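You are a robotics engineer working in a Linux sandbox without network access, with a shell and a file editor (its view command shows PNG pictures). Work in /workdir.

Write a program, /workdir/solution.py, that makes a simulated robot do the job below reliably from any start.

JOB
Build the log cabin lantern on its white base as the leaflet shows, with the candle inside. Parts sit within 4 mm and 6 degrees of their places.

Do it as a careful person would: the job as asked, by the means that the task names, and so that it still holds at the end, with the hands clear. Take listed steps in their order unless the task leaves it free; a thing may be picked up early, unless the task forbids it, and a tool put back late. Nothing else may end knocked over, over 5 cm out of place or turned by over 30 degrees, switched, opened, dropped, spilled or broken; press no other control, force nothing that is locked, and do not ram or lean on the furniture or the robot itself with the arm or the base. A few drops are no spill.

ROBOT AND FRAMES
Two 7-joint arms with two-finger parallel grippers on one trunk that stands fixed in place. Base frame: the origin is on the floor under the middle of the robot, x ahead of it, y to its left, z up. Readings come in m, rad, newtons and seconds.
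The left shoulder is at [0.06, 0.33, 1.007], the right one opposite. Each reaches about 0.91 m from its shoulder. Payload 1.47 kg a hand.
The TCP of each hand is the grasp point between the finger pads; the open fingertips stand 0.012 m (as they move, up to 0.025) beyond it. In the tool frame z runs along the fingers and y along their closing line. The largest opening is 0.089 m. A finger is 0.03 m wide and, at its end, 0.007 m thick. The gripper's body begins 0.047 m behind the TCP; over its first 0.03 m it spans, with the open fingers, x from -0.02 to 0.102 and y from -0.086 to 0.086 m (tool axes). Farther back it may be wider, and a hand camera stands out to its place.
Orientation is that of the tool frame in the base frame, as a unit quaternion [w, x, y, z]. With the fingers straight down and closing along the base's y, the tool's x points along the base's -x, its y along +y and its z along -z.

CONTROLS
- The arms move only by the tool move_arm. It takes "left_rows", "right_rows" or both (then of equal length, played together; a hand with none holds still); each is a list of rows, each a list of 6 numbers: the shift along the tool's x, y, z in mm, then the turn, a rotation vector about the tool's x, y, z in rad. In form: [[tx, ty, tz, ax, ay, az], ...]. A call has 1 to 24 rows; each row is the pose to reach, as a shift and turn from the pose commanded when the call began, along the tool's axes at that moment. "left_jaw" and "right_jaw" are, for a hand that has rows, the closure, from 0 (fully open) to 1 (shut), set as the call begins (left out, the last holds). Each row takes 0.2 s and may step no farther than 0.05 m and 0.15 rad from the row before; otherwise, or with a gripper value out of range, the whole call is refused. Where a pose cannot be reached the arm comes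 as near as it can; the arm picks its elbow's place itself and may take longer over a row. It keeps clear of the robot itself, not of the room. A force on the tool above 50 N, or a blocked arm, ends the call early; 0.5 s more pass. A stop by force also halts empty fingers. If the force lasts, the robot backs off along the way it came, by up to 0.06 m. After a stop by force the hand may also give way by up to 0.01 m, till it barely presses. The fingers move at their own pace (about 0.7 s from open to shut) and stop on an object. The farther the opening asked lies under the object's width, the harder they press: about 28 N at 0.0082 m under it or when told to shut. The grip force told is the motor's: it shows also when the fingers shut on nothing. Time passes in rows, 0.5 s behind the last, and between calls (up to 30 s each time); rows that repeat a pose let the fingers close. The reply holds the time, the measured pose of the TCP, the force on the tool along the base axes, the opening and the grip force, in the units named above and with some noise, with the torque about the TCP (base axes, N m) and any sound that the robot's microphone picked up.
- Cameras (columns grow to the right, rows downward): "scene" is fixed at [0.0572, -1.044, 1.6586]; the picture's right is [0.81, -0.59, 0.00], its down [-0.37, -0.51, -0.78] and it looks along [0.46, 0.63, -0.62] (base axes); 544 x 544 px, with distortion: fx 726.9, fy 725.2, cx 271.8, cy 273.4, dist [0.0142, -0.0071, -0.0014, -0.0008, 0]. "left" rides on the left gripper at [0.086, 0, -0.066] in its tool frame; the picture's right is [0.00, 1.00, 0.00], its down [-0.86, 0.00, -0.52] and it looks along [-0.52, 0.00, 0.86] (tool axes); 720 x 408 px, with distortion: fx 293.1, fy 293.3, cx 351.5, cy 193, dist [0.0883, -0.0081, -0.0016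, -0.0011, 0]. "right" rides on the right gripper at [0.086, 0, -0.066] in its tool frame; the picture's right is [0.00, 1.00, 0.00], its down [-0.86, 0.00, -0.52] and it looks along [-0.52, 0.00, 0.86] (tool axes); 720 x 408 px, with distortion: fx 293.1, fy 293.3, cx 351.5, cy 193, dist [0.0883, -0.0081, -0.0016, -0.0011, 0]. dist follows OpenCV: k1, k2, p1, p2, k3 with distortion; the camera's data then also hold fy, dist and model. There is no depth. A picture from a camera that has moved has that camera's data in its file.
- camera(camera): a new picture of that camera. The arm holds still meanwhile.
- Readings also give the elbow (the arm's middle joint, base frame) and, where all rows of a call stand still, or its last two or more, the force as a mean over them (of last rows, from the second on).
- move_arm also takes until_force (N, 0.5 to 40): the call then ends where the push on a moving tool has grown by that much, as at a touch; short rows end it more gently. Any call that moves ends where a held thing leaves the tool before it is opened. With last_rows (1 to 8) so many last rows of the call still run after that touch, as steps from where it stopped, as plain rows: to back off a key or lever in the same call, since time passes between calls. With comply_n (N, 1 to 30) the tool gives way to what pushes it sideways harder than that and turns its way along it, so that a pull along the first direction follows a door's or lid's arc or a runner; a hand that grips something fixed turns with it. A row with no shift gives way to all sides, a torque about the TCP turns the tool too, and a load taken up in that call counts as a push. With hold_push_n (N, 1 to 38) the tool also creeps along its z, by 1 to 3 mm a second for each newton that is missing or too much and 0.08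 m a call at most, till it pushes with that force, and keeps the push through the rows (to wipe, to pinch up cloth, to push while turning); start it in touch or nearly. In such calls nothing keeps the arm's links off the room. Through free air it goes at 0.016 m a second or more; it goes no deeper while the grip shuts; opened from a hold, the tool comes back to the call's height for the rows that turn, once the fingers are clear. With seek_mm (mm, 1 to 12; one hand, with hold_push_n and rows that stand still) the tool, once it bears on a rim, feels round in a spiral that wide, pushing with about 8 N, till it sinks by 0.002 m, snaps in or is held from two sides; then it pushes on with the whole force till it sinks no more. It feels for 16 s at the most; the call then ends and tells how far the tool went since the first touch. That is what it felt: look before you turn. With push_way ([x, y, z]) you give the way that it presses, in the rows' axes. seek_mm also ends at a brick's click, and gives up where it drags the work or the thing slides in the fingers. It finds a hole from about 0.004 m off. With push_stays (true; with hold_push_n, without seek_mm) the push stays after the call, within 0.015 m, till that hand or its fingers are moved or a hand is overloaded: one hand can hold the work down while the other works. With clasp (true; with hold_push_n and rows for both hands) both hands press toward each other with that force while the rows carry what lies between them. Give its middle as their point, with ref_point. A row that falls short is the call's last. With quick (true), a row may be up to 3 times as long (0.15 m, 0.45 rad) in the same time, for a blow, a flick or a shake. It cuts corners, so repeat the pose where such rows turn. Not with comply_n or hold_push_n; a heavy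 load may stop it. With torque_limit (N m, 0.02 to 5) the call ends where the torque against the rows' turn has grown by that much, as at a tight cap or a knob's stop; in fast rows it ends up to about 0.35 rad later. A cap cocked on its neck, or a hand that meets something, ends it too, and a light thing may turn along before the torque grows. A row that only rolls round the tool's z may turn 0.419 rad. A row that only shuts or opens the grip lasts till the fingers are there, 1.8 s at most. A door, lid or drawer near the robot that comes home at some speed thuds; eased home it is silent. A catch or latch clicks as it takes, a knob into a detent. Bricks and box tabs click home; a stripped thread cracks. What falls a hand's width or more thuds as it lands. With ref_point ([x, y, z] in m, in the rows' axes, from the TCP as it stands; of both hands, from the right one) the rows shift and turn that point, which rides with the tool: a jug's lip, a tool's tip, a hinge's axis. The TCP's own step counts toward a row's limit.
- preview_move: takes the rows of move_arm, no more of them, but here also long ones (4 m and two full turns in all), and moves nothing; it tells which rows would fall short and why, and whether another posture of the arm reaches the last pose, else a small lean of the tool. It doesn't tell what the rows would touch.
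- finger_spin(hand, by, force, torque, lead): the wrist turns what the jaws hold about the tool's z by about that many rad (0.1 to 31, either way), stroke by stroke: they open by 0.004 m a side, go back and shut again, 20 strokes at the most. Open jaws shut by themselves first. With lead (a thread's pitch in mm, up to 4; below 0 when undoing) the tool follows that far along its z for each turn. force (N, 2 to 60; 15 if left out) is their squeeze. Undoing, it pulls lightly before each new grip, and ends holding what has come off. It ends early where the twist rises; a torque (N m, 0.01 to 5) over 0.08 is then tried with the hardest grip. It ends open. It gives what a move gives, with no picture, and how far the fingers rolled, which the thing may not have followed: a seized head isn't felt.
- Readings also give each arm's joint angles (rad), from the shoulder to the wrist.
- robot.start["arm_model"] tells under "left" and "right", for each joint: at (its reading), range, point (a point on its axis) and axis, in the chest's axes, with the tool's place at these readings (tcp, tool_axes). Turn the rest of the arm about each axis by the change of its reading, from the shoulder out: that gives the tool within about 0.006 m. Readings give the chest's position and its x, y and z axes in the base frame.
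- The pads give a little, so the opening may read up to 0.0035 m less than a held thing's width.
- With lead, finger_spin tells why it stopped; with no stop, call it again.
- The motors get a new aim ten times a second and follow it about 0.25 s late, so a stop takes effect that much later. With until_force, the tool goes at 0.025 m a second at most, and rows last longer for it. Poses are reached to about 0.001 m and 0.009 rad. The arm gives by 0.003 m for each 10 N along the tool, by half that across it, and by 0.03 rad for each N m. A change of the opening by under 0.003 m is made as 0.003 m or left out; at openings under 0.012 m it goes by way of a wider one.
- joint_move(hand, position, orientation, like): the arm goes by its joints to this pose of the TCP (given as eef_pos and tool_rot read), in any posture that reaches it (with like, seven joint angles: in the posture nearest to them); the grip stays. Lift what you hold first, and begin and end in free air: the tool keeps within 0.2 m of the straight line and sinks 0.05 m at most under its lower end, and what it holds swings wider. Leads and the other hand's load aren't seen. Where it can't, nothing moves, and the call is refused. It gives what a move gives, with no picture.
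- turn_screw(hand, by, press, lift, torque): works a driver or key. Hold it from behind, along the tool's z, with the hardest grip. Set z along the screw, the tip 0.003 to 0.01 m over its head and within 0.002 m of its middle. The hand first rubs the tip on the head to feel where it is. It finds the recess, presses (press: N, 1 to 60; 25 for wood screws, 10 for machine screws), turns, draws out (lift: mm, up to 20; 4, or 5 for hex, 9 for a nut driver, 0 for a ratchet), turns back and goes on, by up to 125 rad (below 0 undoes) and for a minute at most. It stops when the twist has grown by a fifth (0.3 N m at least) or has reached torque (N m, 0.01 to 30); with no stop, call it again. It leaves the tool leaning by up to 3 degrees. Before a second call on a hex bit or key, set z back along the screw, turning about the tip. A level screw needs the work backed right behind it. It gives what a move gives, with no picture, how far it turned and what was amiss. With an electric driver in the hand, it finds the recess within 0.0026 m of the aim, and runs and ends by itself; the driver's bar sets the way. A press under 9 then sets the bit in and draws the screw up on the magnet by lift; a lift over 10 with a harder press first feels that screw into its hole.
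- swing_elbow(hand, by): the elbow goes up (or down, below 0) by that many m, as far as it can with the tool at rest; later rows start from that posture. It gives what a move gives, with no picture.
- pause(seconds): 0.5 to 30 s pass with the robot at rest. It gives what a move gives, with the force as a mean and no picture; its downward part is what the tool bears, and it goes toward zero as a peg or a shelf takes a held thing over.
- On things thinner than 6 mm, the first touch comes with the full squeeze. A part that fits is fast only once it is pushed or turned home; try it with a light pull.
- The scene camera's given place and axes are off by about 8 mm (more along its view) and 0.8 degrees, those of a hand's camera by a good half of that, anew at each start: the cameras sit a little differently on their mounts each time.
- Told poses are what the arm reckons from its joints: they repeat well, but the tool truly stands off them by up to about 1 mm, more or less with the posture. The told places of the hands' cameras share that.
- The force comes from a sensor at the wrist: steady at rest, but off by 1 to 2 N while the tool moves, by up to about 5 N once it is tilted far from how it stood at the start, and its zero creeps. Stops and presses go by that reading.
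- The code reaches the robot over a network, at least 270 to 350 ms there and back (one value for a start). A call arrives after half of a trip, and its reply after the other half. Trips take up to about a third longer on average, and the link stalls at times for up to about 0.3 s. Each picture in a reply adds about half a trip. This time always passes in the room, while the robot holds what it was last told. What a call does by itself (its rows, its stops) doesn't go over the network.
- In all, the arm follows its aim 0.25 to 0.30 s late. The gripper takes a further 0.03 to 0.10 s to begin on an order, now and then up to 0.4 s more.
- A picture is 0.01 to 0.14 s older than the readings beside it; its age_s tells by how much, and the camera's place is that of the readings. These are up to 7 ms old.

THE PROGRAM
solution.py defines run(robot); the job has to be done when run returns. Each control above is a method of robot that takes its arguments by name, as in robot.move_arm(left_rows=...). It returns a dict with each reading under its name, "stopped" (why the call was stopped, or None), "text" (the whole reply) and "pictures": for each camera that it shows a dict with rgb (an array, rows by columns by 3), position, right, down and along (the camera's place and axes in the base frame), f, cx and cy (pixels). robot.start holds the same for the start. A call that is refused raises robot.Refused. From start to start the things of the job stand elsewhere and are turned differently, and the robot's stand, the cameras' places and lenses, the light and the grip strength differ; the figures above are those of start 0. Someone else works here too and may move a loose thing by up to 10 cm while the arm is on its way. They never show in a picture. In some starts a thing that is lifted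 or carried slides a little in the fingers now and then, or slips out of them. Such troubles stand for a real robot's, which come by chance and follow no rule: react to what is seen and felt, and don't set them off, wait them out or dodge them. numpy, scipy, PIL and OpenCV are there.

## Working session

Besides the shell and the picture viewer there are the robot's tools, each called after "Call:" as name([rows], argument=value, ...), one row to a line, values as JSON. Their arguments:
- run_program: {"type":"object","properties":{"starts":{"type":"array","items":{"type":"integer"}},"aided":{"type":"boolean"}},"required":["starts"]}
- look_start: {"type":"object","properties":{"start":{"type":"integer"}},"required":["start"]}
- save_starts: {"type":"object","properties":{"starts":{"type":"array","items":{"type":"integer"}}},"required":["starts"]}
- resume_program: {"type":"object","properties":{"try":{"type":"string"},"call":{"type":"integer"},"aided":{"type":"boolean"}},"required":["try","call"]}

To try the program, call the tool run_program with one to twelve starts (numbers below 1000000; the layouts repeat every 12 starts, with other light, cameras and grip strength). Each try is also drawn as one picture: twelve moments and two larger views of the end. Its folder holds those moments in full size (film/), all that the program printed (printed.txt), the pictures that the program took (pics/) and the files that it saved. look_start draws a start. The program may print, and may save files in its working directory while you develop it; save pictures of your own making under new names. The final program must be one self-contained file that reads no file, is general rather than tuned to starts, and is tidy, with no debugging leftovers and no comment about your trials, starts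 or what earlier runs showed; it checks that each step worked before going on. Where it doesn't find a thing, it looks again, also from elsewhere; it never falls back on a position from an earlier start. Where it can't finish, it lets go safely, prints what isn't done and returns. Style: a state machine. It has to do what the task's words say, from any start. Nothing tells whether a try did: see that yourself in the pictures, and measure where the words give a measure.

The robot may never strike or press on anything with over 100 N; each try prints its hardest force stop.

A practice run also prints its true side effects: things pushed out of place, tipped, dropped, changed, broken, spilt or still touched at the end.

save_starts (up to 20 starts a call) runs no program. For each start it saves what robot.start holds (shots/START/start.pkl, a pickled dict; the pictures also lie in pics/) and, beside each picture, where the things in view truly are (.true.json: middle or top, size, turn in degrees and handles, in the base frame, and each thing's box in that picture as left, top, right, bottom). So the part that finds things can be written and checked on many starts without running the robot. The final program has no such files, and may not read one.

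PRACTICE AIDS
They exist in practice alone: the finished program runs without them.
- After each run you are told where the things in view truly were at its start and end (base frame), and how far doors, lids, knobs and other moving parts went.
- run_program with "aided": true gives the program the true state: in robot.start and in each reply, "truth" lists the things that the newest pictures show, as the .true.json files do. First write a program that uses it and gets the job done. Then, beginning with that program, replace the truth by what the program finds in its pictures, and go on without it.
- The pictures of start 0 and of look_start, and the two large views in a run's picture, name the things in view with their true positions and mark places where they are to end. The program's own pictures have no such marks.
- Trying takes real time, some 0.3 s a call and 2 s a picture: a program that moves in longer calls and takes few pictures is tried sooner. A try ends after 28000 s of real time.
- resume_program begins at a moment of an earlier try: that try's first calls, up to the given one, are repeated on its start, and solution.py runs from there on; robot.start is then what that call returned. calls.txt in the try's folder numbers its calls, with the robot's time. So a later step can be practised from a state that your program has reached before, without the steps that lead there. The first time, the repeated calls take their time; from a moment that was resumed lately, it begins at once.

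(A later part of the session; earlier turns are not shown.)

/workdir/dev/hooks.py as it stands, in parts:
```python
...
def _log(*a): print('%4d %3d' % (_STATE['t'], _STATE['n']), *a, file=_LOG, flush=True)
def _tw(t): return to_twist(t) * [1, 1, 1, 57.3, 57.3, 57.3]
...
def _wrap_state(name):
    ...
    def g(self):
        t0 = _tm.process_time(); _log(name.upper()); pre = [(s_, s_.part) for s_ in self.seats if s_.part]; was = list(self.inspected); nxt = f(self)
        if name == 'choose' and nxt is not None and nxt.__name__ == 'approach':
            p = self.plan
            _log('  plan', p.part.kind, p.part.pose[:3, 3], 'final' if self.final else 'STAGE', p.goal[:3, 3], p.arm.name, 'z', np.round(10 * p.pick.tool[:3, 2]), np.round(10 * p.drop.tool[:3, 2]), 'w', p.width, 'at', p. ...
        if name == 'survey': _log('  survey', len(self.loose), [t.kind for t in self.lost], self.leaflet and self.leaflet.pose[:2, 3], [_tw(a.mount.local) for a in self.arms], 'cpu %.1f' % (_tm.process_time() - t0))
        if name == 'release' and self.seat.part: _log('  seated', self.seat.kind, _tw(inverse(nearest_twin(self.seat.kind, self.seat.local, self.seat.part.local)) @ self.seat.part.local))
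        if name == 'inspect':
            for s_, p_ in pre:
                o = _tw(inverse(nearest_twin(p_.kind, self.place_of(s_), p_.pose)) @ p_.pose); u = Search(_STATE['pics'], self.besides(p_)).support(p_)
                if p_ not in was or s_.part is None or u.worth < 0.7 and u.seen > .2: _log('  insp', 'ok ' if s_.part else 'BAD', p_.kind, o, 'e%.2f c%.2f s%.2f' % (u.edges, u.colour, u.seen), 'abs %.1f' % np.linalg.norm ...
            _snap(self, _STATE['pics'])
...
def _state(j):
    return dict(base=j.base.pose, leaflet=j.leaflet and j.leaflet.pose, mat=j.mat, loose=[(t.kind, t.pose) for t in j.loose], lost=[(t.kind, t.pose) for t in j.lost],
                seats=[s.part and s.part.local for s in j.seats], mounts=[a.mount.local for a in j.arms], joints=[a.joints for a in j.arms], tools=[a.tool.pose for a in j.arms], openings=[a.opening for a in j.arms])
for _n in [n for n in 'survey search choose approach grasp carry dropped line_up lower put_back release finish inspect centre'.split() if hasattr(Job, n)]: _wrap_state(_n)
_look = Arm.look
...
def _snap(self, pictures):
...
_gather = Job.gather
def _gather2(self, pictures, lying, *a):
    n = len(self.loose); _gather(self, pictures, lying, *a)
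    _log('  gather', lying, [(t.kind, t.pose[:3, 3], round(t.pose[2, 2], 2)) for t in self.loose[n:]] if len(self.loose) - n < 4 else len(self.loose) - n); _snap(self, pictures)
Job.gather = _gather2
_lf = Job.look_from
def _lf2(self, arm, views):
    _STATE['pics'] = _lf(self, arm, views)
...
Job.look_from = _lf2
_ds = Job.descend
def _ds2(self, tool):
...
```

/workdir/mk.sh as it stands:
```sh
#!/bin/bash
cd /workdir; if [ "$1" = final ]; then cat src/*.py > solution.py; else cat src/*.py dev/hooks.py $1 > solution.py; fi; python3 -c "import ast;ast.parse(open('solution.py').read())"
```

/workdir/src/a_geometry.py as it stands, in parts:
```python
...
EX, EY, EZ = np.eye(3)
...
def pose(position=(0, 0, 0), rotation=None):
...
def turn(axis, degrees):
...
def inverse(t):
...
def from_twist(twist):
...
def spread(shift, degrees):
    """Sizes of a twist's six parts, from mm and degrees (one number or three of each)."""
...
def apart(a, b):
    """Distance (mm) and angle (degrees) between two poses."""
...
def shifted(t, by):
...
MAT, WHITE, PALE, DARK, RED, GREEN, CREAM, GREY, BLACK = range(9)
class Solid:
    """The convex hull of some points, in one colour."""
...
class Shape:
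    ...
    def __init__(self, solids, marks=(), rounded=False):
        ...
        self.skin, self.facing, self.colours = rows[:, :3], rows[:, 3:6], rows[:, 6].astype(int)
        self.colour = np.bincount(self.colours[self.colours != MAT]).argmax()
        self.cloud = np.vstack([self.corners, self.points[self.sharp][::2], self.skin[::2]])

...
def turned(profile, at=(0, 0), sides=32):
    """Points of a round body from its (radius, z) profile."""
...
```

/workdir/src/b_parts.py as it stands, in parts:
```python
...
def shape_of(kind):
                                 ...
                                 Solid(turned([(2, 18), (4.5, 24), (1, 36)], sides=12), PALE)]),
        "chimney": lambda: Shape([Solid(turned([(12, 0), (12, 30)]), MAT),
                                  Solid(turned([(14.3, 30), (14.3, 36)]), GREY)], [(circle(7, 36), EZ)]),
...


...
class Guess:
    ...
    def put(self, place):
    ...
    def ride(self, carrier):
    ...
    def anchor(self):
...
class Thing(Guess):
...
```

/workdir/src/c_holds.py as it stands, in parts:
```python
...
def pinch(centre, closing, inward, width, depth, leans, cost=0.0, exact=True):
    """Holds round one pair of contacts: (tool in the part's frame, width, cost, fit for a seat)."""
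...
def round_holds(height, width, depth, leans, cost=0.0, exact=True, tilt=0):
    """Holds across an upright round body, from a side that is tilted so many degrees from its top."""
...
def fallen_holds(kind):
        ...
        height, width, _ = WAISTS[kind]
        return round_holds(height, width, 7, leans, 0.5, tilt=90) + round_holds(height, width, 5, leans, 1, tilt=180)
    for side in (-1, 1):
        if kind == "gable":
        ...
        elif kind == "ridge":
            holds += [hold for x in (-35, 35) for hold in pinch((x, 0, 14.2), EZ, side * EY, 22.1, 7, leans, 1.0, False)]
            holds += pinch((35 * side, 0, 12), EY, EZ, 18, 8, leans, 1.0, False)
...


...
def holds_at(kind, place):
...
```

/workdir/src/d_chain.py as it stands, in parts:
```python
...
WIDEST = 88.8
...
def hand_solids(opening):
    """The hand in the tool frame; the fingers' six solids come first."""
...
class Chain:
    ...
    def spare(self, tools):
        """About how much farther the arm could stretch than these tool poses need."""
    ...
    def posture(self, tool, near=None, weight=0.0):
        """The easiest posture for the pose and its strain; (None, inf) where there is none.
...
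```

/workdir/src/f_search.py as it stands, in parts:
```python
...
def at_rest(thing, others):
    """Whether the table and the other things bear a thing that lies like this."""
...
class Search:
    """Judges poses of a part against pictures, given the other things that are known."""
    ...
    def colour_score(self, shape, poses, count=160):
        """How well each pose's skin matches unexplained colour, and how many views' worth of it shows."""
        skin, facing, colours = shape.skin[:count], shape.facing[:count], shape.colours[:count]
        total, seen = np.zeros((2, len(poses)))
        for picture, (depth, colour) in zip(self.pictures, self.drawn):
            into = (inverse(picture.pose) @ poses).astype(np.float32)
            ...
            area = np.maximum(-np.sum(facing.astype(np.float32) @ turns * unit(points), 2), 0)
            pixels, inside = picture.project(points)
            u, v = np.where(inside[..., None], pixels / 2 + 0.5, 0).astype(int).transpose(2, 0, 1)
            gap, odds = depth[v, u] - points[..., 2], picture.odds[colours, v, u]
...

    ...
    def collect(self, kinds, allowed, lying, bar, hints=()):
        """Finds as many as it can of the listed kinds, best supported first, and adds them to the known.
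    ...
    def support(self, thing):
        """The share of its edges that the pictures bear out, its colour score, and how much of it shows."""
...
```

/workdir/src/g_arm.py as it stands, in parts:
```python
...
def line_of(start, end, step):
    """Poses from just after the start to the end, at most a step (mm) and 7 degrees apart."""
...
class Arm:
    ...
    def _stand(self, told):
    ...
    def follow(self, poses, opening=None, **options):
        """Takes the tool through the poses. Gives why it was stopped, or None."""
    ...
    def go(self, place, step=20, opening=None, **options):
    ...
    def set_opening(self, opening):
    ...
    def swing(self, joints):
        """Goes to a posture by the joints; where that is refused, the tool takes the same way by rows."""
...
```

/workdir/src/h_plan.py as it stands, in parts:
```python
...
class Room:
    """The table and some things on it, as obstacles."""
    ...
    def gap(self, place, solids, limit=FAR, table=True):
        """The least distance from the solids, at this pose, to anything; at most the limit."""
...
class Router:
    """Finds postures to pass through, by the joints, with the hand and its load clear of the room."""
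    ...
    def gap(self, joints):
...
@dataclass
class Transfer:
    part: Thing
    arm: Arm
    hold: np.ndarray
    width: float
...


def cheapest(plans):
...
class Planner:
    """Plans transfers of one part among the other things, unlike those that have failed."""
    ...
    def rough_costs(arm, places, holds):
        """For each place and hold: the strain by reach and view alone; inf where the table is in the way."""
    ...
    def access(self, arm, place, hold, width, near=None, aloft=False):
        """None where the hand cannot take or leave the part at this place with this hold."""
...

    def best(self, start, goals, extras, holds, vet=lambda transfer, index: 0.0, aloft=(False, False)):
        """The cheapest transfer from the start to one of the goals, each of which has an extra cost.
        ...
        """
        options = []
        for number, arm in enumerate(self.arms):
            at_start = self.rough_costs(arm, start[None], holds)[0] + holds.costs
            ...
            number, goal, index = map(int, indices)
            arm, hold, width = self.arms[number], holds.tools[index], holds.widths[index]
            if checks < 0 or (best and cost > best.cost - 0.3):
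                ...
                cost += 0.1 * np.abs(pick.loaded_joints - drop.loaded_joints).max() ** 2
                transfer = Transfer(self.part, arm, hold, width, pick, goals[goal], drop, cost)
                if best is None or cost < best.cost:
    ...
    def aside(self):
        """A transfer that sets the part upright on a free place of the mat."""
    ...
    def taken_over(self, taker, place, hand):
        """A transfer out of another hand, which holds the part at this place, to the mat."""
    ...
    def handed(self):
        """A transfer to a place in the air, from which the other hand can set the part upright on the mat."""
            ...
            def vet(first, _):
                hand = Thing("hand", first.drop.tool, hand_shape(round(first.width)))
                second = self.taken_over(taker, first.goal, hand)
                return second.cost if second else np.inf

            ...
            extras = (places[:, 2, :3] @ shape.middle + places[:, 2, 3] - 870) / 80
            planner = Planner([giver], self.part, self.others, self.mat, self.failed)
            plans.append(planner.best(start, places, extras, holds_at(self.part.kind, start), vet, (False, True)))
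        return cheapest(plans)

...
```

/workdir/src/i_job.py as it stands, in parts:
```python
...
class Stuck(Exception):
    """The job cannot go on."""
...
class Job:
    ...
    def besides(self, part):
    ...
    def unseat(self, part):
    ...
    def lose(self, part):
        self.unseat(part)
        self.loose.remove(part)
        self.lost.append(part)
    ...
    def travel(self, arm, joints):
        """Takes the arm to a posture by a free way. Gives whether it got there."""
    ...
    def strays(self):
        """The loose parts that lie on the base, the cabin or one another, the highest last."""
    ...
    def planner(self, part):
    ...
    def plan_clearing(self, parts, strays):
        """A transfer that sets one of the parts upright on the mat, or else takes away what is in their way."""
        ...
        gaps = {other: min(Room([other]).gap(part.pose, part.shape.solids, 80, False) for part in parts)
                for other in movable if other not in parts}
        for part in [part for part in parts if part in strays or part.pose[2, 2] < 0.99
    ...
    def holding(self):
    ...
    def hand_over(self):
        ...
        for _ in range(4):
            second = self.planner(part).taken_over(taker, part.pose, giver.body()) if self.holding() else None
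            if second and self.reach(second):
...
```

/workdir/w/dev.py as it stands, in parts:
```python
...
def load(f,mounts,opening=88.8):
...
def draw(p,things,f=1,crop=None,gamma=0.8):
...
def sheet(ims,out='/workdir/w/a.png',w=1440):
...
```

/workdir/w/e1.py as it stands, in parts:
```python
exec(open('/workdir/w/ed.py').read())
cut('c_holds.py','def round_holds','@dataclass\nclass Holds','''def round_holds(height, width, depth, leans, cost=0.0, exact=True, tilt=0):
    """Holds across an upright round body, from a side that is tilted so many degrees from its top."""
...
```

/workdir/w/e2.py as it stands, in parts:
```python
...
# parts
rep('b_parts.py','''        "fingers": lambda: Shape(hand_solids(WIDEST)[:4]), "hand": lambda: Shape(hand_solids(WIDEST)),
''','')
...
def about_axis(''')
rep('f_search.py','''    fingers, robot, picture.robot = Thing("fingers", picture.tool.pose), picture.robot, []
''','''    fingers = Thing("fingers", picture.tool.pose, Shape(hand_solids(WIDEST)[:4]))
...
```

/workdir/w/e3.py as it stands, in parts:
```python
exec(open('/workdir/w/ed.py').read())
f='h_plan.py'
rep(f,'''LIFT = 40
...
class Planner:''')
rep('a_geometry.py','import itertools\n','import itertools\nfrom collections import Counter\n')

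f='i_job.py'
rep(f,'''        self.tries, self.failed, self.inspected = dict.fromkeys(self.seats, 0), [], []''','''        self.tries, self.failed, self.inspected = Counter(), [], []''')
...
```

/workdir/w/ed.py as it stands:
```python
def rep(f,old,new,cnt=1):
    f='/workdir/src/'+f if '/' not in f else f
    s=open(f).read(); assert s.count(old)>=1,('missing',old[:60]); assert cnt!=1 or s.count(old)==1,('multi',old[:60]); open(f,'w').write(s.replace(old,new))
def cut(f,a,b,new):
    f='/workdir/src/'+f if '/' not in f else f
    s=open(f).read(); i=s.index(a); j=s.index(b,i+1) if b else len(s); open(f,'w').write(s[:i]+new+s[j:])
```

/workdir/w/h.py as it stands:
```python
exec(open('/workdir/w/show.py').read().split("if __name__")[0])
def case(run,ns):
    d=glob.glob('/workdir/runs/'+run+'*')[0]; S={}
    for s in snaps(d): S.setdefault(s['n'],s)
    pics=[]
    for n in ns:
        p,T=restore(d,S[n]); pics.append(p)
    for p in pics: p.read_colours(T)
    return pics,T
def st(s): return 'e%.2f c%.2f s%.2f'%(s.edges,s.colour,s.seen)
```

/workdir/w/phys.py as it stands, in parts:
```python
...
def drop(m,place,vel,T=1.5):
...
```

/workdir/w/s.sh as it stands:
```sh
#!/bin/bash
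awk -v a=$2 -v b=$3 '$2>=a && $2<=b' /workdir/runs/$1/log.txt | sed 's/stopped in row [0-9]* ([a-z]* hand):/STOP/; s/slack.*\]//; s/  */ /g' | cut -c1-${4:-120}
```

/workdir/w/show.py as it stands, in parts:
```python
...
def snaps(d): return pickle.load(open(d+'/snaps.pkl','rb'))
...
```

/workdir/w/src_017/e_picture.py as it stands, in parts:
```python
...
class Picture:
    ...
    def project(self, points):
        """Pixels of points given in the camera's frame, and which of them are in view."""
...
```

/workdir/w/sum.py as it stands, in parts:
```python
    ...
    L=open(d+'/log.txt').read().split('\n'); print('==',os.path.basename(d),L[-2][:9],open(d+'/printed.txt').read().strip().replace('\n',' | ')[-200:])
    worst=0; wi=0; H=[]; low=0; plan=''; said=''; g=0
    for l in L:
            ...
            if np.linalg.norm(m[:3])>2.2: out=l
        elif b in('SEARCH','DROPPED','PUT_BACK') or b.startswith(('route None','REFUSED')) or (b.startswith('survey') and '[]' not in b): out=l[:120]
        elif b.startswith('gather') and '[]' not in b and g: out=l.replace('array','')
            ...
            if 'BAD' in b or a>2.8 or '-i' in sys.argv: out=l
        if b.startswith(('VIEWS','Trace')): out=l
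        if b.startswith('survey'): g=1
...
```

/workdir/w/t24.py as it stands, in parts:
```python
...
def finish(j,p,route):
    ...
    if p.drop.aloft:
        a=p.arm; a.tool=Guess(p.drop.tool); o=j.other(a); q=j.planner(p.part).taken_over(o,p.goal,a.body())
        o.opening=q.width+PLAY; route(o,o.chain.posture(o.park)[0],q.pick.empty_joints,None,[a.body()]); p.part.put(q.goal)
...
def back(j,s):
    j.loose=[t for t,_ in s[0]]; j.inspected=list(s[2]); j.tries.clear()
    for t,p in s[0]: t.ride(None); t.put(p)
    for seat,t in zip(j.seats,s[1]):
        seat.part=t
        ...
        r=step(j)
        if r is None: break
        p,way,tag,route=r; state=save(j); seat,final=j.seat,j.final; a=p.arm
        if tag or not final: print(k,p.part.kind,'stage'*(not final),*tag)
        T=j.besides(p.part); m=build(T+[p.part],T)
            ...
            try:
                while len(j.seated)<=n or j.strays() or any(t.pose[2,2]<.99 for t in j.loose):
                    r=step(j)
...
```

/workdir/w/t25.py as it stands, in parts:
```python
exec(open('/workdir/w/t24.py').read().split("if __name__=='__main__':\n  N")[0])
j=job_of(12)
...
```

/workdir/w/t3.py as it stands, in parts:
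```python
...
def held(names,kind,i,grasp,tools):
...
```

```bash
cd /workdir && cat > w/e4.py <<'EOF'
exec(open('/workdir/w/ed.py').read())
f='c_holds.py'
rep(f,'pinch((x, 0, 14.2), EZ, side * EY, 22.1, 7, leans, 1.0, False)','pinch((x, 0, 12.6), EZ, side * EY, 25.3, 7, leans, 1.0, False)')
rep(f,'''        return round_holds(height, width, 7, leans, 0.5, tilt=90) + round_holds(height, width, 5, leans, 1, tilt=180)
''','''        return (round_holds(height, width, 7, leans, 0.5, tilt=90)
                + round_holds(7, {"candle": 38, "tree": 26, "chimney": 24}[kind], 6, leans, 1.0, tilt=180))
''')
f='h_plan.py'
rep(f,'''class Transfer:
    part: Thing
''','''class Transfer:
    planner: "Planner"
    part: Thing
''')
rep(f,'Transfer(self.part,','Transfer(self, self.part,')
rep(f,'''                second = self.taken_over(taker, first.goal, hand)
''','''                second = self.taken_over(taker, first.goal, hand)
''')
rep(f,'''            planner = Planner([giver], self.part, self.others, self.mat, self.failed)
            plans.append(planner.best(start, places, extras, holds_at(self.part.kind, start), vet, (False, True)))
''','''            plans.append(self.best(start, places, extras, holds_at(self.part.kind, start), vet, (False, True), [giver]))
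''')
rep(f,'aloft=(False, False)):','aloft=(False, False), arms=None):')
rep(f,'''        options = []
        for number, arm in enumerate(self.arms):''','''        options, arms = [], arms or self.arms
        for number, arm in enumerate(arms):''')
rep(f,'self.arms[number]','arms[number]')
f='i_job.py'
rep(f,'self.planner(part).taken_over(taker','first.planner.taken_over(taker')
rep(f,'''                for other in movable if other not in parts}''','''                for other in movable if other not in parts and self.tries[other] < 2}''')
rep(f,'''                self.unseat(part)
                return plan''','''                self.tries[part] += 1
                self.unseat(part)
                return plan''')
rep('/workdir/w/t24.py','j.planner(p.part).taken_over','p.planner.taken_over')
rep('/workdir/w/t24.py',"while len(j.seated)<=n or j.strays() or any(t.pose[2,2]<.99 for t in j.loose):","while len(j.seated)<=n or any(t.pose[2,2]<.99 for t in j.loose) or p.part in j.strays():")
rep('/workdir/w/t24.py',"        if r is None: break\n        p,way","        if r is None: break\n        if 0: print(r[0].part.kind,len(j.seated),len(j.loose))\n        p,way")
rep('/workdir/w/t24.py',"    for t,p in s[0]: t.ride(None); t.put(p)","    for t,p in s[0]: t.ride(None); t.put(p)\n    assert len(s[0])+sum(t is not None for t in s[1])==19")
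EOF
python3 w/e4.py; export OMP_NUM_THREADS=1; (timeout 570 python3 w/t24.py 2 12 14 > w/o1.txt 2>&1 & timeout 570 python3 w/t24.py 2 13 15 > w/o2.txt 2>&1; wait); cat w/o1.txt w/o2.txt
```

```text
    12 18 pale log [-262. -133.   -5.] [-0.  -1.   0.3] F(pale log)1 F5 cpu 6
    12 25 gable [476.  71.  -5.] [-0.  1. -0.] S(board)0 H7 F1 cpu 15
12 ridge stage
    12 26 ridge [324. 202.   3.] [-0.  0.  1.] S7 F1 cpu 1
    12 27 ridge [323. 201.   3.] [0. 0. 1.] S7 F1 cpu 1
    12 28 ridge [210. 114.   0.] [-0.1  1.  -0.1] H4 F0 cpu 6
12 board stage
    12 31 board [  29. -140.   -5.] [-0.  0. -1.] S(board)19 F(board)16 H6 cpu 6
    12 41 tree [117.   2.  17.] [ 0.4 -0.9 -0.2] H4m10 F0 cpu 15
    14 51 short log [195. -15.  -5.] [ 0.  -0.4  0.9] F(short log)0 F(pale log)1 F(pale log)0 F1 cpu 2
    14 52 pale log [-125.    9.   26.] [-0.3  0.9  0.3] H3 F(pale log)1 cpu 38
    14 67 gable [42.  1. 76.] [-0. -1.  0.] H5 F1 cpu 28
14 ridge stage
    14 69 ridge [334. 113.   3.] [-0. -0.  1.] S6 F1 cpu 0
    14 70 ridge [  0.   5. 129.] [ 0.  -0.7  0.7] S7 F1 cpu 2
    14 71 ridge [  1.  -0. 125.] [ 0. -0.  1.] S(board)19 F(board)16 cpu 3
14 board stage
    14 73 board [  53. -173.   -5.] [0. 0. 1.] S19 F16 cpu 3
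    14 79 tree [ 518. -170.    1.] [-0.2  1.  -0.2] F(tree)0 F(chimney)0 F5 cpu 1
84 cases
Traceback (most recent call last):
  File "/workdir/w/t24.py", line 60, in <module>
    back(j,state)
    ~~~~^^^^^^^^^
  File "/workdir/w/t24.py", line 31, in back
    assert len(s[0])+sum(t is not None for t in s[1])==19
           ^^^^^^^^^^^^^^^^^^^^^^^^^^^^^^^^^^^^^^^^^^^^^^
AssertionError
```

```bash
cd /workdir && python3 - <<'EOF'
exec(open('/workdir/w/ed.py').read())
f='/workdir/dev/hooks.py'
rep(f,"inspect centre'","inspect centre hand_over'")
rep(f,"'final' if self.final else 'STAGE'","'final' if self.final else 'HAND' if p.drop.aloft else 'STAGE'")
rep(f,"""_ds = Job.descend""","""_cb = Job.check_base
def _cb2(self, pictures):
    was = self.base.pose; t0 = _tm.process_time(); _cb(self, pictures)
    if _tm.process_time() - t0 > 1.0 * len(pictures) or apart(was, self.base.pose)[0] > .1: _log('  BASE', _tw(inverse(was) @ self.base.pose))
Job.check_base = _cb2
_lose = Job.lose
def _lose2(self, part):
    _log('  lose', part.kind, part.pose[:3, 3]); _lose(self, part)
Job.lose = _lose2
_ds = Job.descend""")
rep(f,"""    n = len(self.loose); _gather(self, pictures, lying, *a)
    _log('  gather', lying, [(t.kind, t.pose[:3, 3], round(t.pose[2, 2], 2)) for t in self.loose[n:]] if len(self.loose) - n < 4 else len(self.loose) - n); _snap(self, pictures)""","""    n = len(self.loose); _gather(self, pictures, lying, *a)
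    def sup(t): u = Search(pictures, self.besides(t)).support(t); return 'e%.2f c%.2f' % (u.edges, u.colour)
    _log('  gather', lying, [(t.kind, t.middle, t.pose[2, :3], sup(t)) for t in self.loose[n:]] if len(self.loose) - n < 4 else len(self.loose) - n)
    if len(self.loose) > n or _STATE.get('last') is not pictures: _snap(self, pictures)
    _STATE['last'] = pictures""")
rep(f,"""    return dict(base=j.base.pose""","""    return dict(base=j.base.pose""")
rep('/workdir/w/sum.py',"if b.startswith(('VIEWS','Trace')): out=l","if b.startswith(('Trace','BASE','CHAOS','HAND_')): out=l\n        if b.startswith('lose') and state!='DROPPED': out=l")
rep('/workdir/w/sum.py',"elif b in('SEARCH','DROPPED','PUT_BACK')","elif b in('DROPPED','PUT_BACK')")
rep('/workdir/w/sum.py',"plan=''; said=''; g=0","plan=''; said=''; g=0; state=''")
EOF
cat > dev/tip.py <<'EOF'
_rng = np.random.default_rng(); _TODO = list(_rng.permutation(['gable', 'ridge', 'board', 'pale log', 'chimney', 'tree', 'dark log'])); _SP = [False]
def _choose(self):
    if self.lost: return self.search
    self.final, self.seat = False, self.seats[0]
    tipped = [p for p in self.loose if p.pose[2, 2] < .97 or not at_rest(p, [])]
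    _SP[0] = not tipped
    if tipped:
        self.tries['x'] += 1
        if self.tries['x'] > 30: raise Stuck('loop')
        self.plan = self.plan_clearing(tipped[:1], tipped)
        if not self.plan: raise Stuck('no plan')
    elif _TODO: self.plan = cheapest(self.planner(p).aside() for p in self.loose if p.kind == _TODO[0])
    else: return self.finish
    return self.approach
Job.choose = _choose; _wrap_state('choose')
_lu = Job.line_up
def line_up(self):
    if not _SP[0]: return _lu(self)
    plan, arm = self.plan, self.plan.arm; kind = _TODO.pop(0); mid = self.held.shape.middle
    for _ in range(300):
        a = _rng.choice([-1, 1]) * (_rng.uniform(100, 125) if kind == 'board' else _rng.uniform(70, 95))
        tool = shifted(plan.goal @ pose(mid) @ turn(EZ, _rng.uniform(0, 360)) @ turn(EX, a) @ pose(-mid) @ plan.hold, _rng.uniform(55, 140) * EZ)
        q, s = arm.chain.posture(tool, arm.joints, .1)
        if s < 4 and Room(self.besides(self.held)).gap(tool, hand_solids(60)) > 15 and self.travel(arm, q): break
    _log('  CHAOS', kind, arm.tool.pose[:3, 3], a)
    arm.follow(line_of(arm.tool.pose, arm.tool.pose @ pose(-50 * EZ), 45), min(plan.width + 30, WIDEST), quick=True)
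    return self.dropped
Job.line_up = line_up
EOF
cat > dev/chaos.py <<'EOF'
_rng = np.random.default_rng(); _carry = Job.carry; _P = CHAOS_P
def carry(self):
    plan, arm = self.plan, self.plan.arm
    if _rng.random() > _P(self) or self.tries[self.seat] > 2 or plan.pick.aloft: return _carry(self)
    arm.go(shifted(arm.tool.pose, plan.pick.loaded[:3, 3] - plan.pick.tool[:3, 3]), 8)
    route = Router(Room(self.besides(self.held)), arm, self.held, 10).route(arm.joints, plan.drop.loaded_joints)
    if not route or not self.holding(): return _carry(self)
    way = [arm.joints] + route; s = (1 - _rng.random() ** 2 * .8) * len(route); i = min(int(s), len(route) - 1)
    for q in way[1:i + 1]: arm.swing(q)
    arm.swing(way[i] + (s - i) * (way[i + 1] - way[i]))
    _log('  CHAOS', plan.part.kind, self.held.middle)
    arm.go(arm.tool.pose @ from_twist(_rng.normal(size=6) * spread(4, 4)), 4, until_force=5)
    arm.follow([shifted(arm.tool.pose, (0, 0, 8 * k)) for k in (1, 2)], min(plan.width + 8, WIDEST))
    arm.set_opening(0)
    return self.dropped
Job.carry = carry
EOF
./mk.sh dev/tip.py
```

```text
(no output)
```

Call:
run_program(starts=[9,10,11])

```text
start 9: the program ran to its end; ended at 351 s after 132 calls; force stops 0; side effects: none; picture: runs/018_start9/film.png
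truly, at the start (base frame, m): cabin base middle [0.716, -0.047, 0.755], turned -91.0 degrees; battery candle middle [0.528, 0.092, 0.758], turned -77.0 degrees; long dark log middle [0.645, 0.228, 0.751], turned -93.0 degrees; long dark log middle [0.897, 0.22, 0.751], turned -85.0 degrees; short log middle [0.617, -0.24, 0.751], turned 4.0 degrees; short log middle [0.59, -0.301, 0.751], turned -2.0 degrees; long pale log middle [0.519, 0.258, 0.751], turned -96.0 degrees; long pale log middle [0.697, 0.235, 0.751], turned -90.0 degrees; short log middle [0.59, -0.353, 0.751], turned -4.0 degrees; short log middle [0.611, -0.407, 0.751], turned 2.0 degrees; long pale log middle [0.586, 0.256, 0.751], turned -85.0 degrees; long pale log middle [0.792, 0.222, 0.751], turned -72.0 degrees; gable middle [0.596, 0.418, 0.773], turned 22.0 degrees; gable middle [0.788, -0.5, 0.773], turned -26.0 degrees; ridge beam middle [0.86, -0.292, 0.76], turned -90.0 degrees; roof board middle [0.57, -0.054, 0.751], turned -89.0 degrees
truly, at the end (base frame, m): 
Stopped: not found: chimney
Not in place: candle, dark log, dark log, short log, short log, pale log, pale log, short log, short log, pale log, pale log, gable, gable, ridge, board, board, tree, tree, chimney

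start 10: the program ran to its end; ended at 135 s after 54 calls; force stops 0; side effects: none; picture: runs/018_start10/film.png
truly, at the start (base frame, m): cabin base middle [0.707, -0.03, 0.755], turned -90.0 degrees; battery candle middle [0.521, 0.09, 0.758], turned -88.0 degrees; long dark log middle [0.657, 0.231, 0.751], turned -89.0 degrees; long dark log middle [0.803, 0.232, 0.751], turned -84.0 degrees; short log middle [0.606, -0.229, 0.751], turned -8.0 degrees; short log middle [0.59, -0.286, 0.751], turned -5.0 degrees; long pale log middle [0.538, 0.226, 0.751], turned -96.0 degrees; long pale log middle [0.697, 0.235, 0.751], turned -90.0 degrees; short log middle [0.602, -0.364, 0.751], turned -2.0 degrees; short log middle [0.603, -0.412, 0.751], turned -2.0 degrees; long pale log middle [0.59, 0.238, 0.751], turned -89.0 degrees; long pale log middle [0.751, 0.235, 0.751], turned -90.0 degrees; gable middle [0.598, 0.402, 0.773], turned -23.0 degrees; gable middle [0.749, -0.511, 0.773], turned 11.0 degrees; ridge beam middle [0.877, -0.289, 0.76], turned -67.0 degrees; roof board middle [0.557, -0.082, 0.751], turned -91.0 degrees
truly, at the end (base frame, m): cabin base middle [0.707, -0.03, 0.755], turned -90.0 degrees; battery candle middle [0.521, 0.09, 0.758], turned -88.0 degrees; long dark log middle [0.657, 0.231, 0.751], turned -89.0 degrees; long dark log middle [0.803, 0.232, 0.751], turned -84.0 degrees; short log middle [0.606, -0.229, 0.751], turned -8.0 degrees; short log middle [0.59, -0.286, 0.751], turned -5.0 degrees; long pale log middle [0.538, 0.226, 0.751], turned -96.0 degrees; long pale log middle [0.697, 0.235, 0.751], turned -90.0 degrees; short log middle [0.602, -0.364, 0.751], turned -2.0 degrees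; short log middle [0.603, -0.412, 0.751], turned -2.0 degrees; long pale log middle [0.59, 0.238, 0.751], turned -89.0 degrees; long pale log middle [0.751, 0.235, 0.751], turned -90.0 degrees; gable middle [0.598, 0.402, 0.773], turned -23.0 degrees; gable middle [0.74, -0.58, 0.773], turned -30.0 degrees; ridge beam middle [0.877, -0.289, 0.76], turned -67.0 degrees; roof board middle [0.557, -0.082, 0.751], turned -91.0 degrees
Stopped: no plan
Not in place: candle, dark log, dark log, short log, short log, pale log, pale log, short log, short log, pale log, pale log, gable, gable, ridge, board, board, tree, tree, chimney

start 11: the program ran to its end; ended at 271 s after 100 calls; force stops 0; side effects: none; picture: runs/018_start11/film.png
truly, at the start (base frame, m): cabin base middle [0.712, -0.053, 0.755], turned -89.0 degrees; battery candle middle [0.563, 0.076, 0.758], turned -105.0 degrees; long dark log middle [0.648, 0.263, 0.751], turned -94.0 degrees; long dark log middle [0.828, 0.234, 0.751], turned -75.0 degrees; short log middle [0.6, -0.233, 0.751], turned 1.0 degrees; short log middle [0.586, -0.288, 0.751], turned 10.0 degrees; long pale log middle [0.531, 0.224, 0.751], turned -82.0 degrees; long pale log middle [0.707, 0.24, 0.751], turned -87.0 degrees; short log middle [0.605, -0.348, 0.751], turned 4.0 degrees; short log middle [0.58, -0.398, 0.751], turned 5.0 degrees; long pale log middle [0.6, 0.24, 0.751], turned -90.0 degrees; long pale log middle [0.751, 0.235, 0.751], turned -90.0 degrees; gable middle [0.63, 0.399, 0.773], turned -6.0 degrees; gable middle [0.75, -0.506, 0.773], turned -16.0 degrees; ridge beam middle [0.854, -0.336, 0.76], turned -88.0 degrees; roof board middle [0.544, -0.078, 0.751], turned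 -88.0 degrees
truly, at the end (base frame, m): cabin base middle [0.712, -0.053, 0.755], turned -89.0 degrees; battery candle middle [0.563, 0.076, 0.758], turned -105.0 degrees; long dark log middle [0.648, 0.263, 0.751], turned -94.0 degrees; long dark log middle [0.828, 0.234, 0.751], turned -75.0 degrees; short log middle [0.6, -0.233, 0.751], turned 1.0 degrees; short log middle [0.586, -0.288, 0.751], turned 10.0 degrees; long pale log middle [0.531, 0.224, 0.751], turned -82.0 degrees; long pale log middle [0.707, 0.24, 0.751], turned -87.0 degrees; short log middle [0.605, -0.348, 0.751], turned 4.0 degrees; short log middle [0.58, -0.398, 0.751], turned 5.0 degrees; long pale log middle [0.6, 0.24, 0.751], turned -90.0 degrees; long pale log middle [0.751, 0.235, 0.751], turned -90.0 degrees; gable middle [0.63, 0.399, 0.773], turned -6.0 degrees; gable middle [0.75, -0.506, 0.773], turned -16.0 degrees; ridge beam middle [0.854, -0.336, 0.76], turned -88.0 degrees; roof board middle [0.544, -0.078, 0.751], turned -88.0 degrees
Stopped: not found: chimney
Not in place: candle, dark log, dark log, short log, short log, pale log, pale log, short log, short log, pale log, pale log, gable, gable, ridge, board, board, tree, tree, chimney
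```

```bash
cd /workdir && python3 w/sum.py 018; for r in 018_start9 018_start11; do grep -c . runs/$r/log.txt; grep -n "gather" runs/$r/log.txt | tail -24 | awk '{print $2,$3,$5}' | uniq | tr '\n' ';' | cut -c1-300; echo; done
```

```text
== 018_start10  135  54  Stopped: no plan | Not in place: candle, dark log, dark log, short log, short log, pale log, pale log, short log, short log, pale log, pale log, gable, gable, ridge, board, board, tree, tree, chimney
   41 20 plan tree [ 546.4 -519.5 739.9] STAGE [ 540. -540. 740.] right z [ -1. -2. -10.] [ -0. -2. -10.] w 34 at [ 1.5 2.6 57.7] cost 0.2 cpu
     81 29 CHAOS tree [ 551.2 -530.3 868.6] 74.45620285022702
     82 30 move r 2 [ 584.9 -497.8 889.2] F [ 0. -0.2 0.7] w64.4 heard: thud
     82 30 DROPPED
     98 38 gather fallen [('tree', ([ 851.9, -503.4, 756.6]), ([-0.1, 1. , -0.2]), 'e0.61 c0.55')]
   worst seat 0.0 inspected 0.0
== 018_start11  270  98  ot found: chimney | Not in place: candle, dark log, dark log, short log, short log, pale log, pale log, short log, short log, pale log, pale log, gable, gable, ridge, board, board, tree, tree, chimney
   39 18 plan board [ 756.5 -336.1 739. ] STAGE [ 760. -340. 740.] right z [ -0. 0. -10.] [ 0. 0. -10.] w 14.0 at [ 0. 0. 39.2] cost 1.3 cpu 0
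     71 22 see board e0.63 c0.74 s0.77 moved [-35.9 22.2 0.4 0. -0. 0.3] 
   71 22 plan board [ 730.9 -369.7 739.4] STAGE [ 760. -340. 740.] right z [ -0. 0. -10.] [ 0. 0. -10.] w 14.0 at [ 0. 0. 39.2] cost 1.2 cpu 0
     86 29 REFUSED joint_move it found no way there; nothing moved
     93 30 CHAOS board [ 738.7 -323.7 874.7] 100.22340677868364
     94 31 DROPPED
     115 40 gather upright [('board', ([ 742.5, -327.7, 751. ]), ([ 0., -0., 1.]), 'e0.74 c0.80')]
   115 40 plan chimney [835.5 384. 740. ] STAGE [780. 440. 740.] left z [ 3. -0. -9.] [ 3. 0. -9.] w 28.6 at [-6.3 -0. 51.1] cost 0.4 cpu 0.1
     137 49 REFUSED joint_move it found no way there; nothing moved
     147 51 CHAOS chimney [757.5 464.3 899.7] 88.763187271986
     148 52 DROPPED
   worst seat 0.0 inspected 0.0
== 018_start9  350 131  ot found: chimney | Not in place: candle, dark log, dark log, short log, short log, pale log, pale log, short log, short log, pale log, pale log, gable, gable, ridge, board, board, tree, tree, chimney
   40 19 plan pale log [792.6 221.5 739.3] STAGE [780. 260. 740.] left z [ 2. -3. -9.] [ 1. -3. -9.] w 22.8 at [-3.5 -1.8 31.6] cost 0.7 cpu 0
     83 29 REFUSED joint_move it found no way there; nothing moved
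     93 32 CHAOS pale log [761.1 251.9 862. ] -84.8379294878062
     94 33 DROPPED
     111 41 gather fallen [('pale log', ([790.4, 248.7, 751.4]), ([-0. , 0.9, 0.3]), 'e0.68 c0.90')]
   111 41 plan pale log [800.2 251.4 747.7] HAND [570. 206.2 861.2] left z [ 1. -5. -9.] [ 0. -6. -8.] w 22.8 at [-24.9 18.4 17.5] cost 4.5 cp
     147 48 HAND_OVER
   185 68 plan chimney [735.5 413.4 739.8] STAGE [760. 420. 740.] left z [ 1. 1. -10.] [ 1. 1. -10.] w 28.6 at [-2.1 -2.1 49.6] cost 0.1 cpu 0
     207 78 CHAOS chimney [731.8 404.9 873.5] 79.86059402670277
     208 79 DROPPED
   worst seat 0.0 inspected 0.0
177
266 105 upright;266 105 fallen;266 105 piled;314 123 piled;314 123 upright;314 123 fallen;314 123 piled;314 123 upright;314 123 fallen;314 123 piled;339 130 piled;339 130 upright;339 130 fallen;339 130 piled;339 130 upright;339 130 fallen;339 130 piled;

140
196 74 upright;196 74 fallen;196 74 piled;240 92 piled;240 92 upright;240 92 fallen;240 92 piled;240 92 upright;240 92 fallen;240 92 piled;262 97 piled;262 97 upright;262 97 fallen;262 97 piled;262 97 upright;262 97 fallen;262 97 piled;
```

```bash
cd /workdir && w/s.sh 018_start9 41 68 130 | grep -v "^ *[0-9]* [0-9]* join" | head -50; grep "camera\|join" runs/018_start9/calls.txt | sed -n 1,0p; python3 - <<'EOF'
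import pickle
for r in ('018_start9','018_start11'): print(sorted({s['n'] for s in pickle.load(open('/workdir/runs/%s/snaps.pkl'%r,'rb'))})[8:])
EOF
```

```text
 111 41 gather piled []
 111 41 gather upright []
 111 41 gather fallen [('pale log', array([790.4, 248.7, 751.4]), array([-0. , 0.9, 0.3]), 'e0.68 c0.90')]
 111 41 CHOOSE
 111 41 plan pale log [800.2 251.4 747.7] HAND [570. 206.2 861.2] left z [ 1. -5. -9.] [ 0. -6. -8.] w 22.8 at [-24.9 18.4 17.5] c
 111 41 APPROACH
 133 42 move l 1 [580.7 300.7 902.6] F [-0.1 -0.5 0.5] w32.0 
 136 44 see pale log e0.96 c0.84 s1.00 moved [-0.1 -0.8 -0.4 -1. -0.1 -0. ] 
 136 44 GRASP
 141 45 move l 13 [784.2 273.4 769.7] F [-0.2 -0.4 0.2] w32.0 
 142 46 move l 1 [784.5 273.5 770.3] F [ 0. -0.4 0.5] w22.7 
 142 46 CARRY
 144 47 move l 6 [784.3 273.5 810.3] F [ 0.2 -0.3 -0.5] w22.7 
 147 48 HAND_OVER
 147 49 see pale log e0.94 c0.80 s0.82 moved [-0.1 0.2 -0.1 -0.7 -0.2 -0. ] 
 150 50 move r 1 [ 450.3 -450. 980.2] F [ 0.1 -0.3 -0.3] w31.7 
 156 53 see pale log e0.65 c0.68 s0.67 moved [ 1. 2. -0.4 0.5 -0.3 0.2] 
 161 54 move r 16 [593.9 177.3 878.2] F [ 0.3 -0.3 -0.2] w31.7 
 162 55 move r 1 [593.7 177.4 878. ] F [0.7 0.5 0. ] w22.7 
 164 56 move l 1 [557.7 219. 892. ] F [-0.2 -0.8 0.2] w31.7 
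 166 57 move l 8 [556. 255.9 939.5] F [ 0. -0.5 0. ] w31.7 
 169 58 CARRY
 170 59 move r 1 [593.2 177.4 877.6] F [ 0.1 -0.1 -0.2] w22.7 
 174 61 LINE_UP
 174 62 see pale log e0.86 c0.80 s0.66 moved [ 0.2 0.2 0.3 0.2 0.7 -0.3] 
 177 63 move r 7 [ 617.7 -613.3 786.7] F [-0.2 -0.1 -0.2] w22.7 
 177 64 see pale log e0.83 c0.81 s0.66 moved [ 0.3 0.3 0.4 0.2 0.9 -0.3] 
 177 64 LOWER
 182 65 move r 15 [ 618. -612.9 769.1] F [-0.3 0. 0.4] w22.7 STOP the force on the tool changed by as much as was asked; the
 182 65 height -0.6
 182 65 RELEASE
 183 66 move r 1 [ 616.8 -612.2 769. ] F [-0.1 -0.2 -0.3] w31.7 
 185 67 move r 4 [ 617.2 -612.6 798.9] F [-0.2 0. -0.4] w31.7 
 185 68 see pale log e0.82 c0.85 s0.89 moved [-0.4 0.2 -0. 0. 0. -0.2] 
 185 68 CHOOSE
 185 68 plan chimney [735.5 413.4 739.8] STAGE [760. 420. 740.] left z [ 1. 1. -10.] [ 1. 1. -10.] w 28.6 at [-2.1 -2.1 49.6] cost
 185 68 APPROACH
1 3.1 s joint_move
[24, 37, 39, 41, 44, 49, 53, 62, 64, 68, 73, 83, 85, 87, 89, 91, 93, 95, 99, 101, 103, 105, 108, 110, 112, 114, 117, 119, 121, 123, 126, 128, 130]
[22, 24, 36, 38, 40, 44, 55, 57, 59, 61, 63, 65, 68, 70, 72, 74, 77, 79, 81, 83, 86, 88, 90, 92, 95, 97]
```

```bash
cd /workdir && cat > w/t27.py <<'EOF'
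exec(open('/workdir/w/h.py').read())
ims=[]
for run,ns in (('018_start9',[83,85]),('018_start11',[55,57])):
    pics,T=case(run,ns); ims+=[draw(p,[]) for p in pics]
sheet(ims)
EOF
python3 w/t27.py
```

```text
(no output)
```

View /workdir/w/a.png

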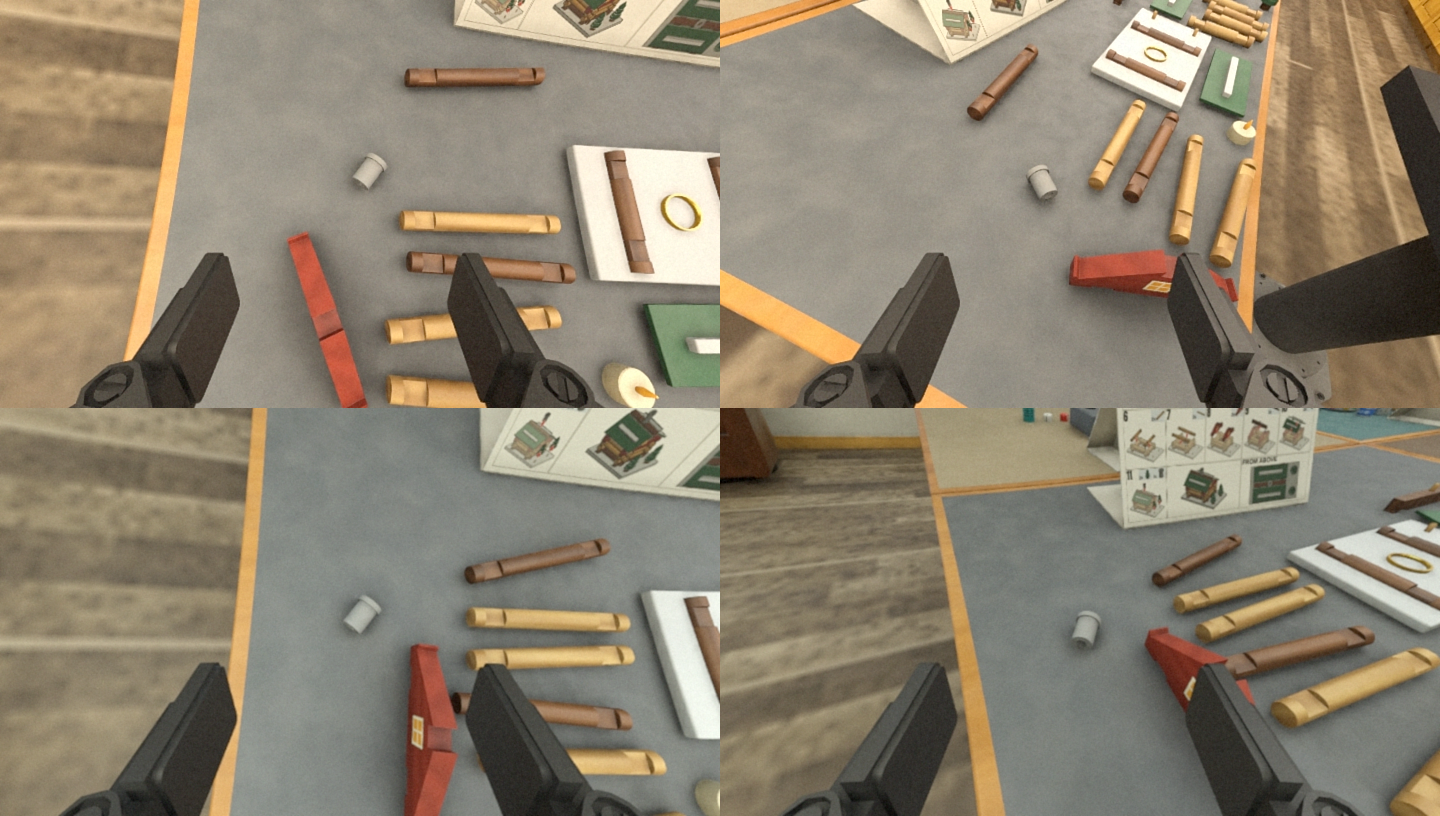

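```bash
cd /workdir && cat > w/e5.py <<'EOF'
exec(open('/workdir/w/ed.py').read())
rep('b_parts.py','Solid(turned([(12, 0), (12, 30)]), MAT)','Solid(turned([(12, 0), (12, 30)]), GREY)')
rep('a_geometry.py','self.colour = np.bincount(self.colours[self.colours != MAT]).argmax()','self.colour = np.bincount(self.colours).argmax()')
rep('f_search.py','''            pixels, inside = picture.project(points)
            u, v = np.where''','''            area *= (colours != GREY) | (poses[near, 2, :3] @ facing.T > 0.4)
            pixels, inside = picture.project(points)
            u, v = np.where''')
rep('f_search.py','''        """How well each pose's skin matches unexplained colour, and how many views' worth of it shows."""''','''        """How well each pose's skin matches unexplained colour, and how many views' worth of it shows.

        Grey stands out from the mat only where it faces up.
        """''')
rep('c_holds.py','''        return (round_holds(height, width, 7, leans, 0.5, tilt=90)
''','''        return (round_holds(height, width, 7, leans, 0.5, tilt=90) + round_holds(height, width, 2, leans, 3, tilt=90)
''')
EOF
python3 w/e5.py; cat >> w/h.py <<'EOF'
class R_:
    Refused=KeyError
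def job_at(run,n):
    d=glob.glob('/workdir/runs/'+run+'*')[0]; k=int(d.split('start')[-1])%12
    r=R_(); r.start=pickle.load(open('/workdir/shots/%d/start.pkl'%k,'rb')); j=Job(r); s=pickle.load(open(d+'/state_%03d.pkl'%n,'rb'))
    j.base=Thing('base',s['base']); j.leaflet=Thing('leaflet',s['leaflet']); j.mat=s['mat']; j.loose=[Thing(*a) for a in s['loose']]; j.lost=[Thing(*a) for a in s['lost']]
    for seat,l in zip(j.seats,s['seats']):
        if l is not None: seat.part=Thing(seat.kind,s['base']@l); seat.part.ride(j.base); seat.part.anchor()
    for a,m,q,t,o in zip(j.arms,s['mounts'],s['joints'],s['tools'],s['openings']): a.mount.local=m; a.joints=q; a._stand(t); a.opening=o
    j.inspected=j.seated
    return j
EOF
cat > w/t27.py <<'EOF'
exec(open('/workdir/w/h.py').read())
ims=[]
for run,ns,k in (('018_start9',[83,85,87],68),('018_start11',[55,57,59],40)):
    pics,T=case(run,ns); j=job_at(run,k); t0=time.process_time()
    F=Search(pics,T).collect(['chimney'],j.on_mat,'fallen',.55)
    for f in F: print(f.middle,f.pose[2,:3],st(Search(pics,T).support(f)),time.process_time()-t0)
    if F:
      for p in pics:
        u,v=p.pixels(F[0].middle)[0]; ims.append(draw(p,F,4,(u-29,v-29,u+29,v+29)))
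sheet(ims)
EOF
sed -i 's/(u-29,v-29,u+29,v+29)/(u-29,u+29,v-29,v+29)/' w/t27.py; OMP_NUM_THREADS=1 python3 w/t27.py; ls runs/018_start10/state*; cat > w/t28.py <<'EOF'
exec(open('/workdir/w/h.py').read())
import shutil
j=job_at('018_start10',20); s=[x for x in snaps('/workdir/runs/018_start10')][-1]
j.loose=[Thing(*a) for a in s['things'][2:]]; t=j.loose[-1]; print(t.kind,t.middle,t.pose[:3,2])
pl=j.planner(t); H=holds_at(t.kind,t.pose)
print([np.isfinite(pl.rough_costs(a,t.pose[None],H)).sum() for a in j.arms]); a=pl.aside() or pl.handed(); print(a and (a.cost,a.drop.aloft,a.pick.tool))
print([(o.kind,o.middle) for o in j.things if np.linalg.norm(o.middle-t.middle)<200])
EOF
OMP_NUM_THREADS=1 python3 w/t28.py
```

```text
[754.57 368.13 752.41] [0.48 0.87 0.09] e0.68 c0.70 s3.00 0.60674645
[748.77 463.19 752.55] [0.88 0.45 0.12] e0.65 c0.79 s3.00 0.5572454829999998
runs/018_start10/state_020.pkl
runs/018_start10/state_038.pkl
tree [ 851.58 -503.47  757.79] [-0.58 -0.79 -0.2 ]
[0, 22]
None
[('board', array([ 750.53, -352.6 ,  750.8 ])), ('gable', array([ 739.71, -579.97,  773.24])), ('tree', array([ 851.58, -503.47,  757.79]))]
```

View /workdir/w/a.png

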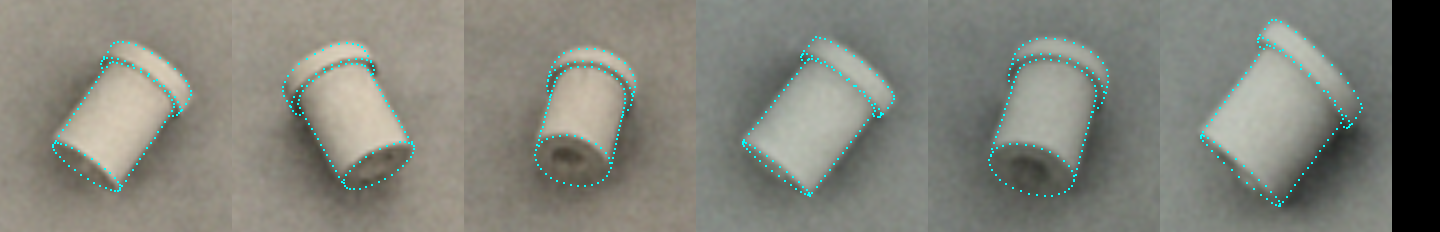

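```bash
cd /workdir && cat >> w/t28.py <<'EOF'
a=j.arms[1]; c=pl.rough_costs(a,t.pose[None],H)[0]; free=Planner(j.arms,t,[j.base],j.mat,[])
for i in np.flatnonzero(np.isfinite(c))[::2]:
    tool=t.pose@H.tools[i]; hand=hand_solids(round(H.widths[i]+9)); room=Room([t])
    print(i,c[i].round(1),tool[:3,2],*np.round([room.gap(tool,hand[:4],9),room.gap(tool,hand[4:],6,False),pl.room.gap(tool,hand[:4],9),pl.room.gap(tool,hand[4:],16),a.chain.posture(tool)[1],a.chain.spare(tool),a.chain.spare(shifted(tool,58*EZ))],1),free.access(a,t.pose,H.tools[i],H.widths[i]) is not None)
EOF
OMP_NUM_THREADS=1 python3 w/t28.py | tail -11
```

```text
746 6.8 [ 0.64  0.34 -0.69] 1.1 6.0 1.1 -10.6 0.0 34.9 40.3 True
758 0.0 [ 0.54  0.14 -0.83] -0.4 6.0 -0.4 16.0 0.0 31.7 34.7 False
760 0.1 [ 0.69  0.51 -0.51] 1.7 6.0 1.7 -13.8 0.2 26.7 34.9 True
774 0.4 [ 0.41 -0.42 -0.81] -1.0 6.0 -1.0 16.0 0.4 28.4 31.6 False
1179 3.0 [ 0.54  0.14 -0.83] 0.9 6.0 5.8 -10.7 0.0 31.6 34.0 True
1189 0.9 [ 0.41 -0.07 -0.91] 0.5 6.0 3.7 16.0 1.1 16.8 17.4 True
1191 0.0 [ 0.64  0.34 -0.69] 1.7 6.0 6.2 6.7 0.0 36.8 41.8 True
1193 2.4 [ 0.7   0.65 -0.29] 4.5 6.0 6.3 -34.1 2.9 8.5 19.8 False
1197 3.6 [ 0.7  -0.01 -0.71] -0.4 6.0 -0.4 -12.1 0.9 67.6 75.0 False
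1206 0.3 [ 0.41 -0.42 -0.81] 1.2 6.0 1.2 16.0 0.0 35.7 38.7 True
1209 0.0 [ 0.79  0.2  -0.58] 0.0 6.0 0.0 2.8 1.2 69.7 78.9 False
```

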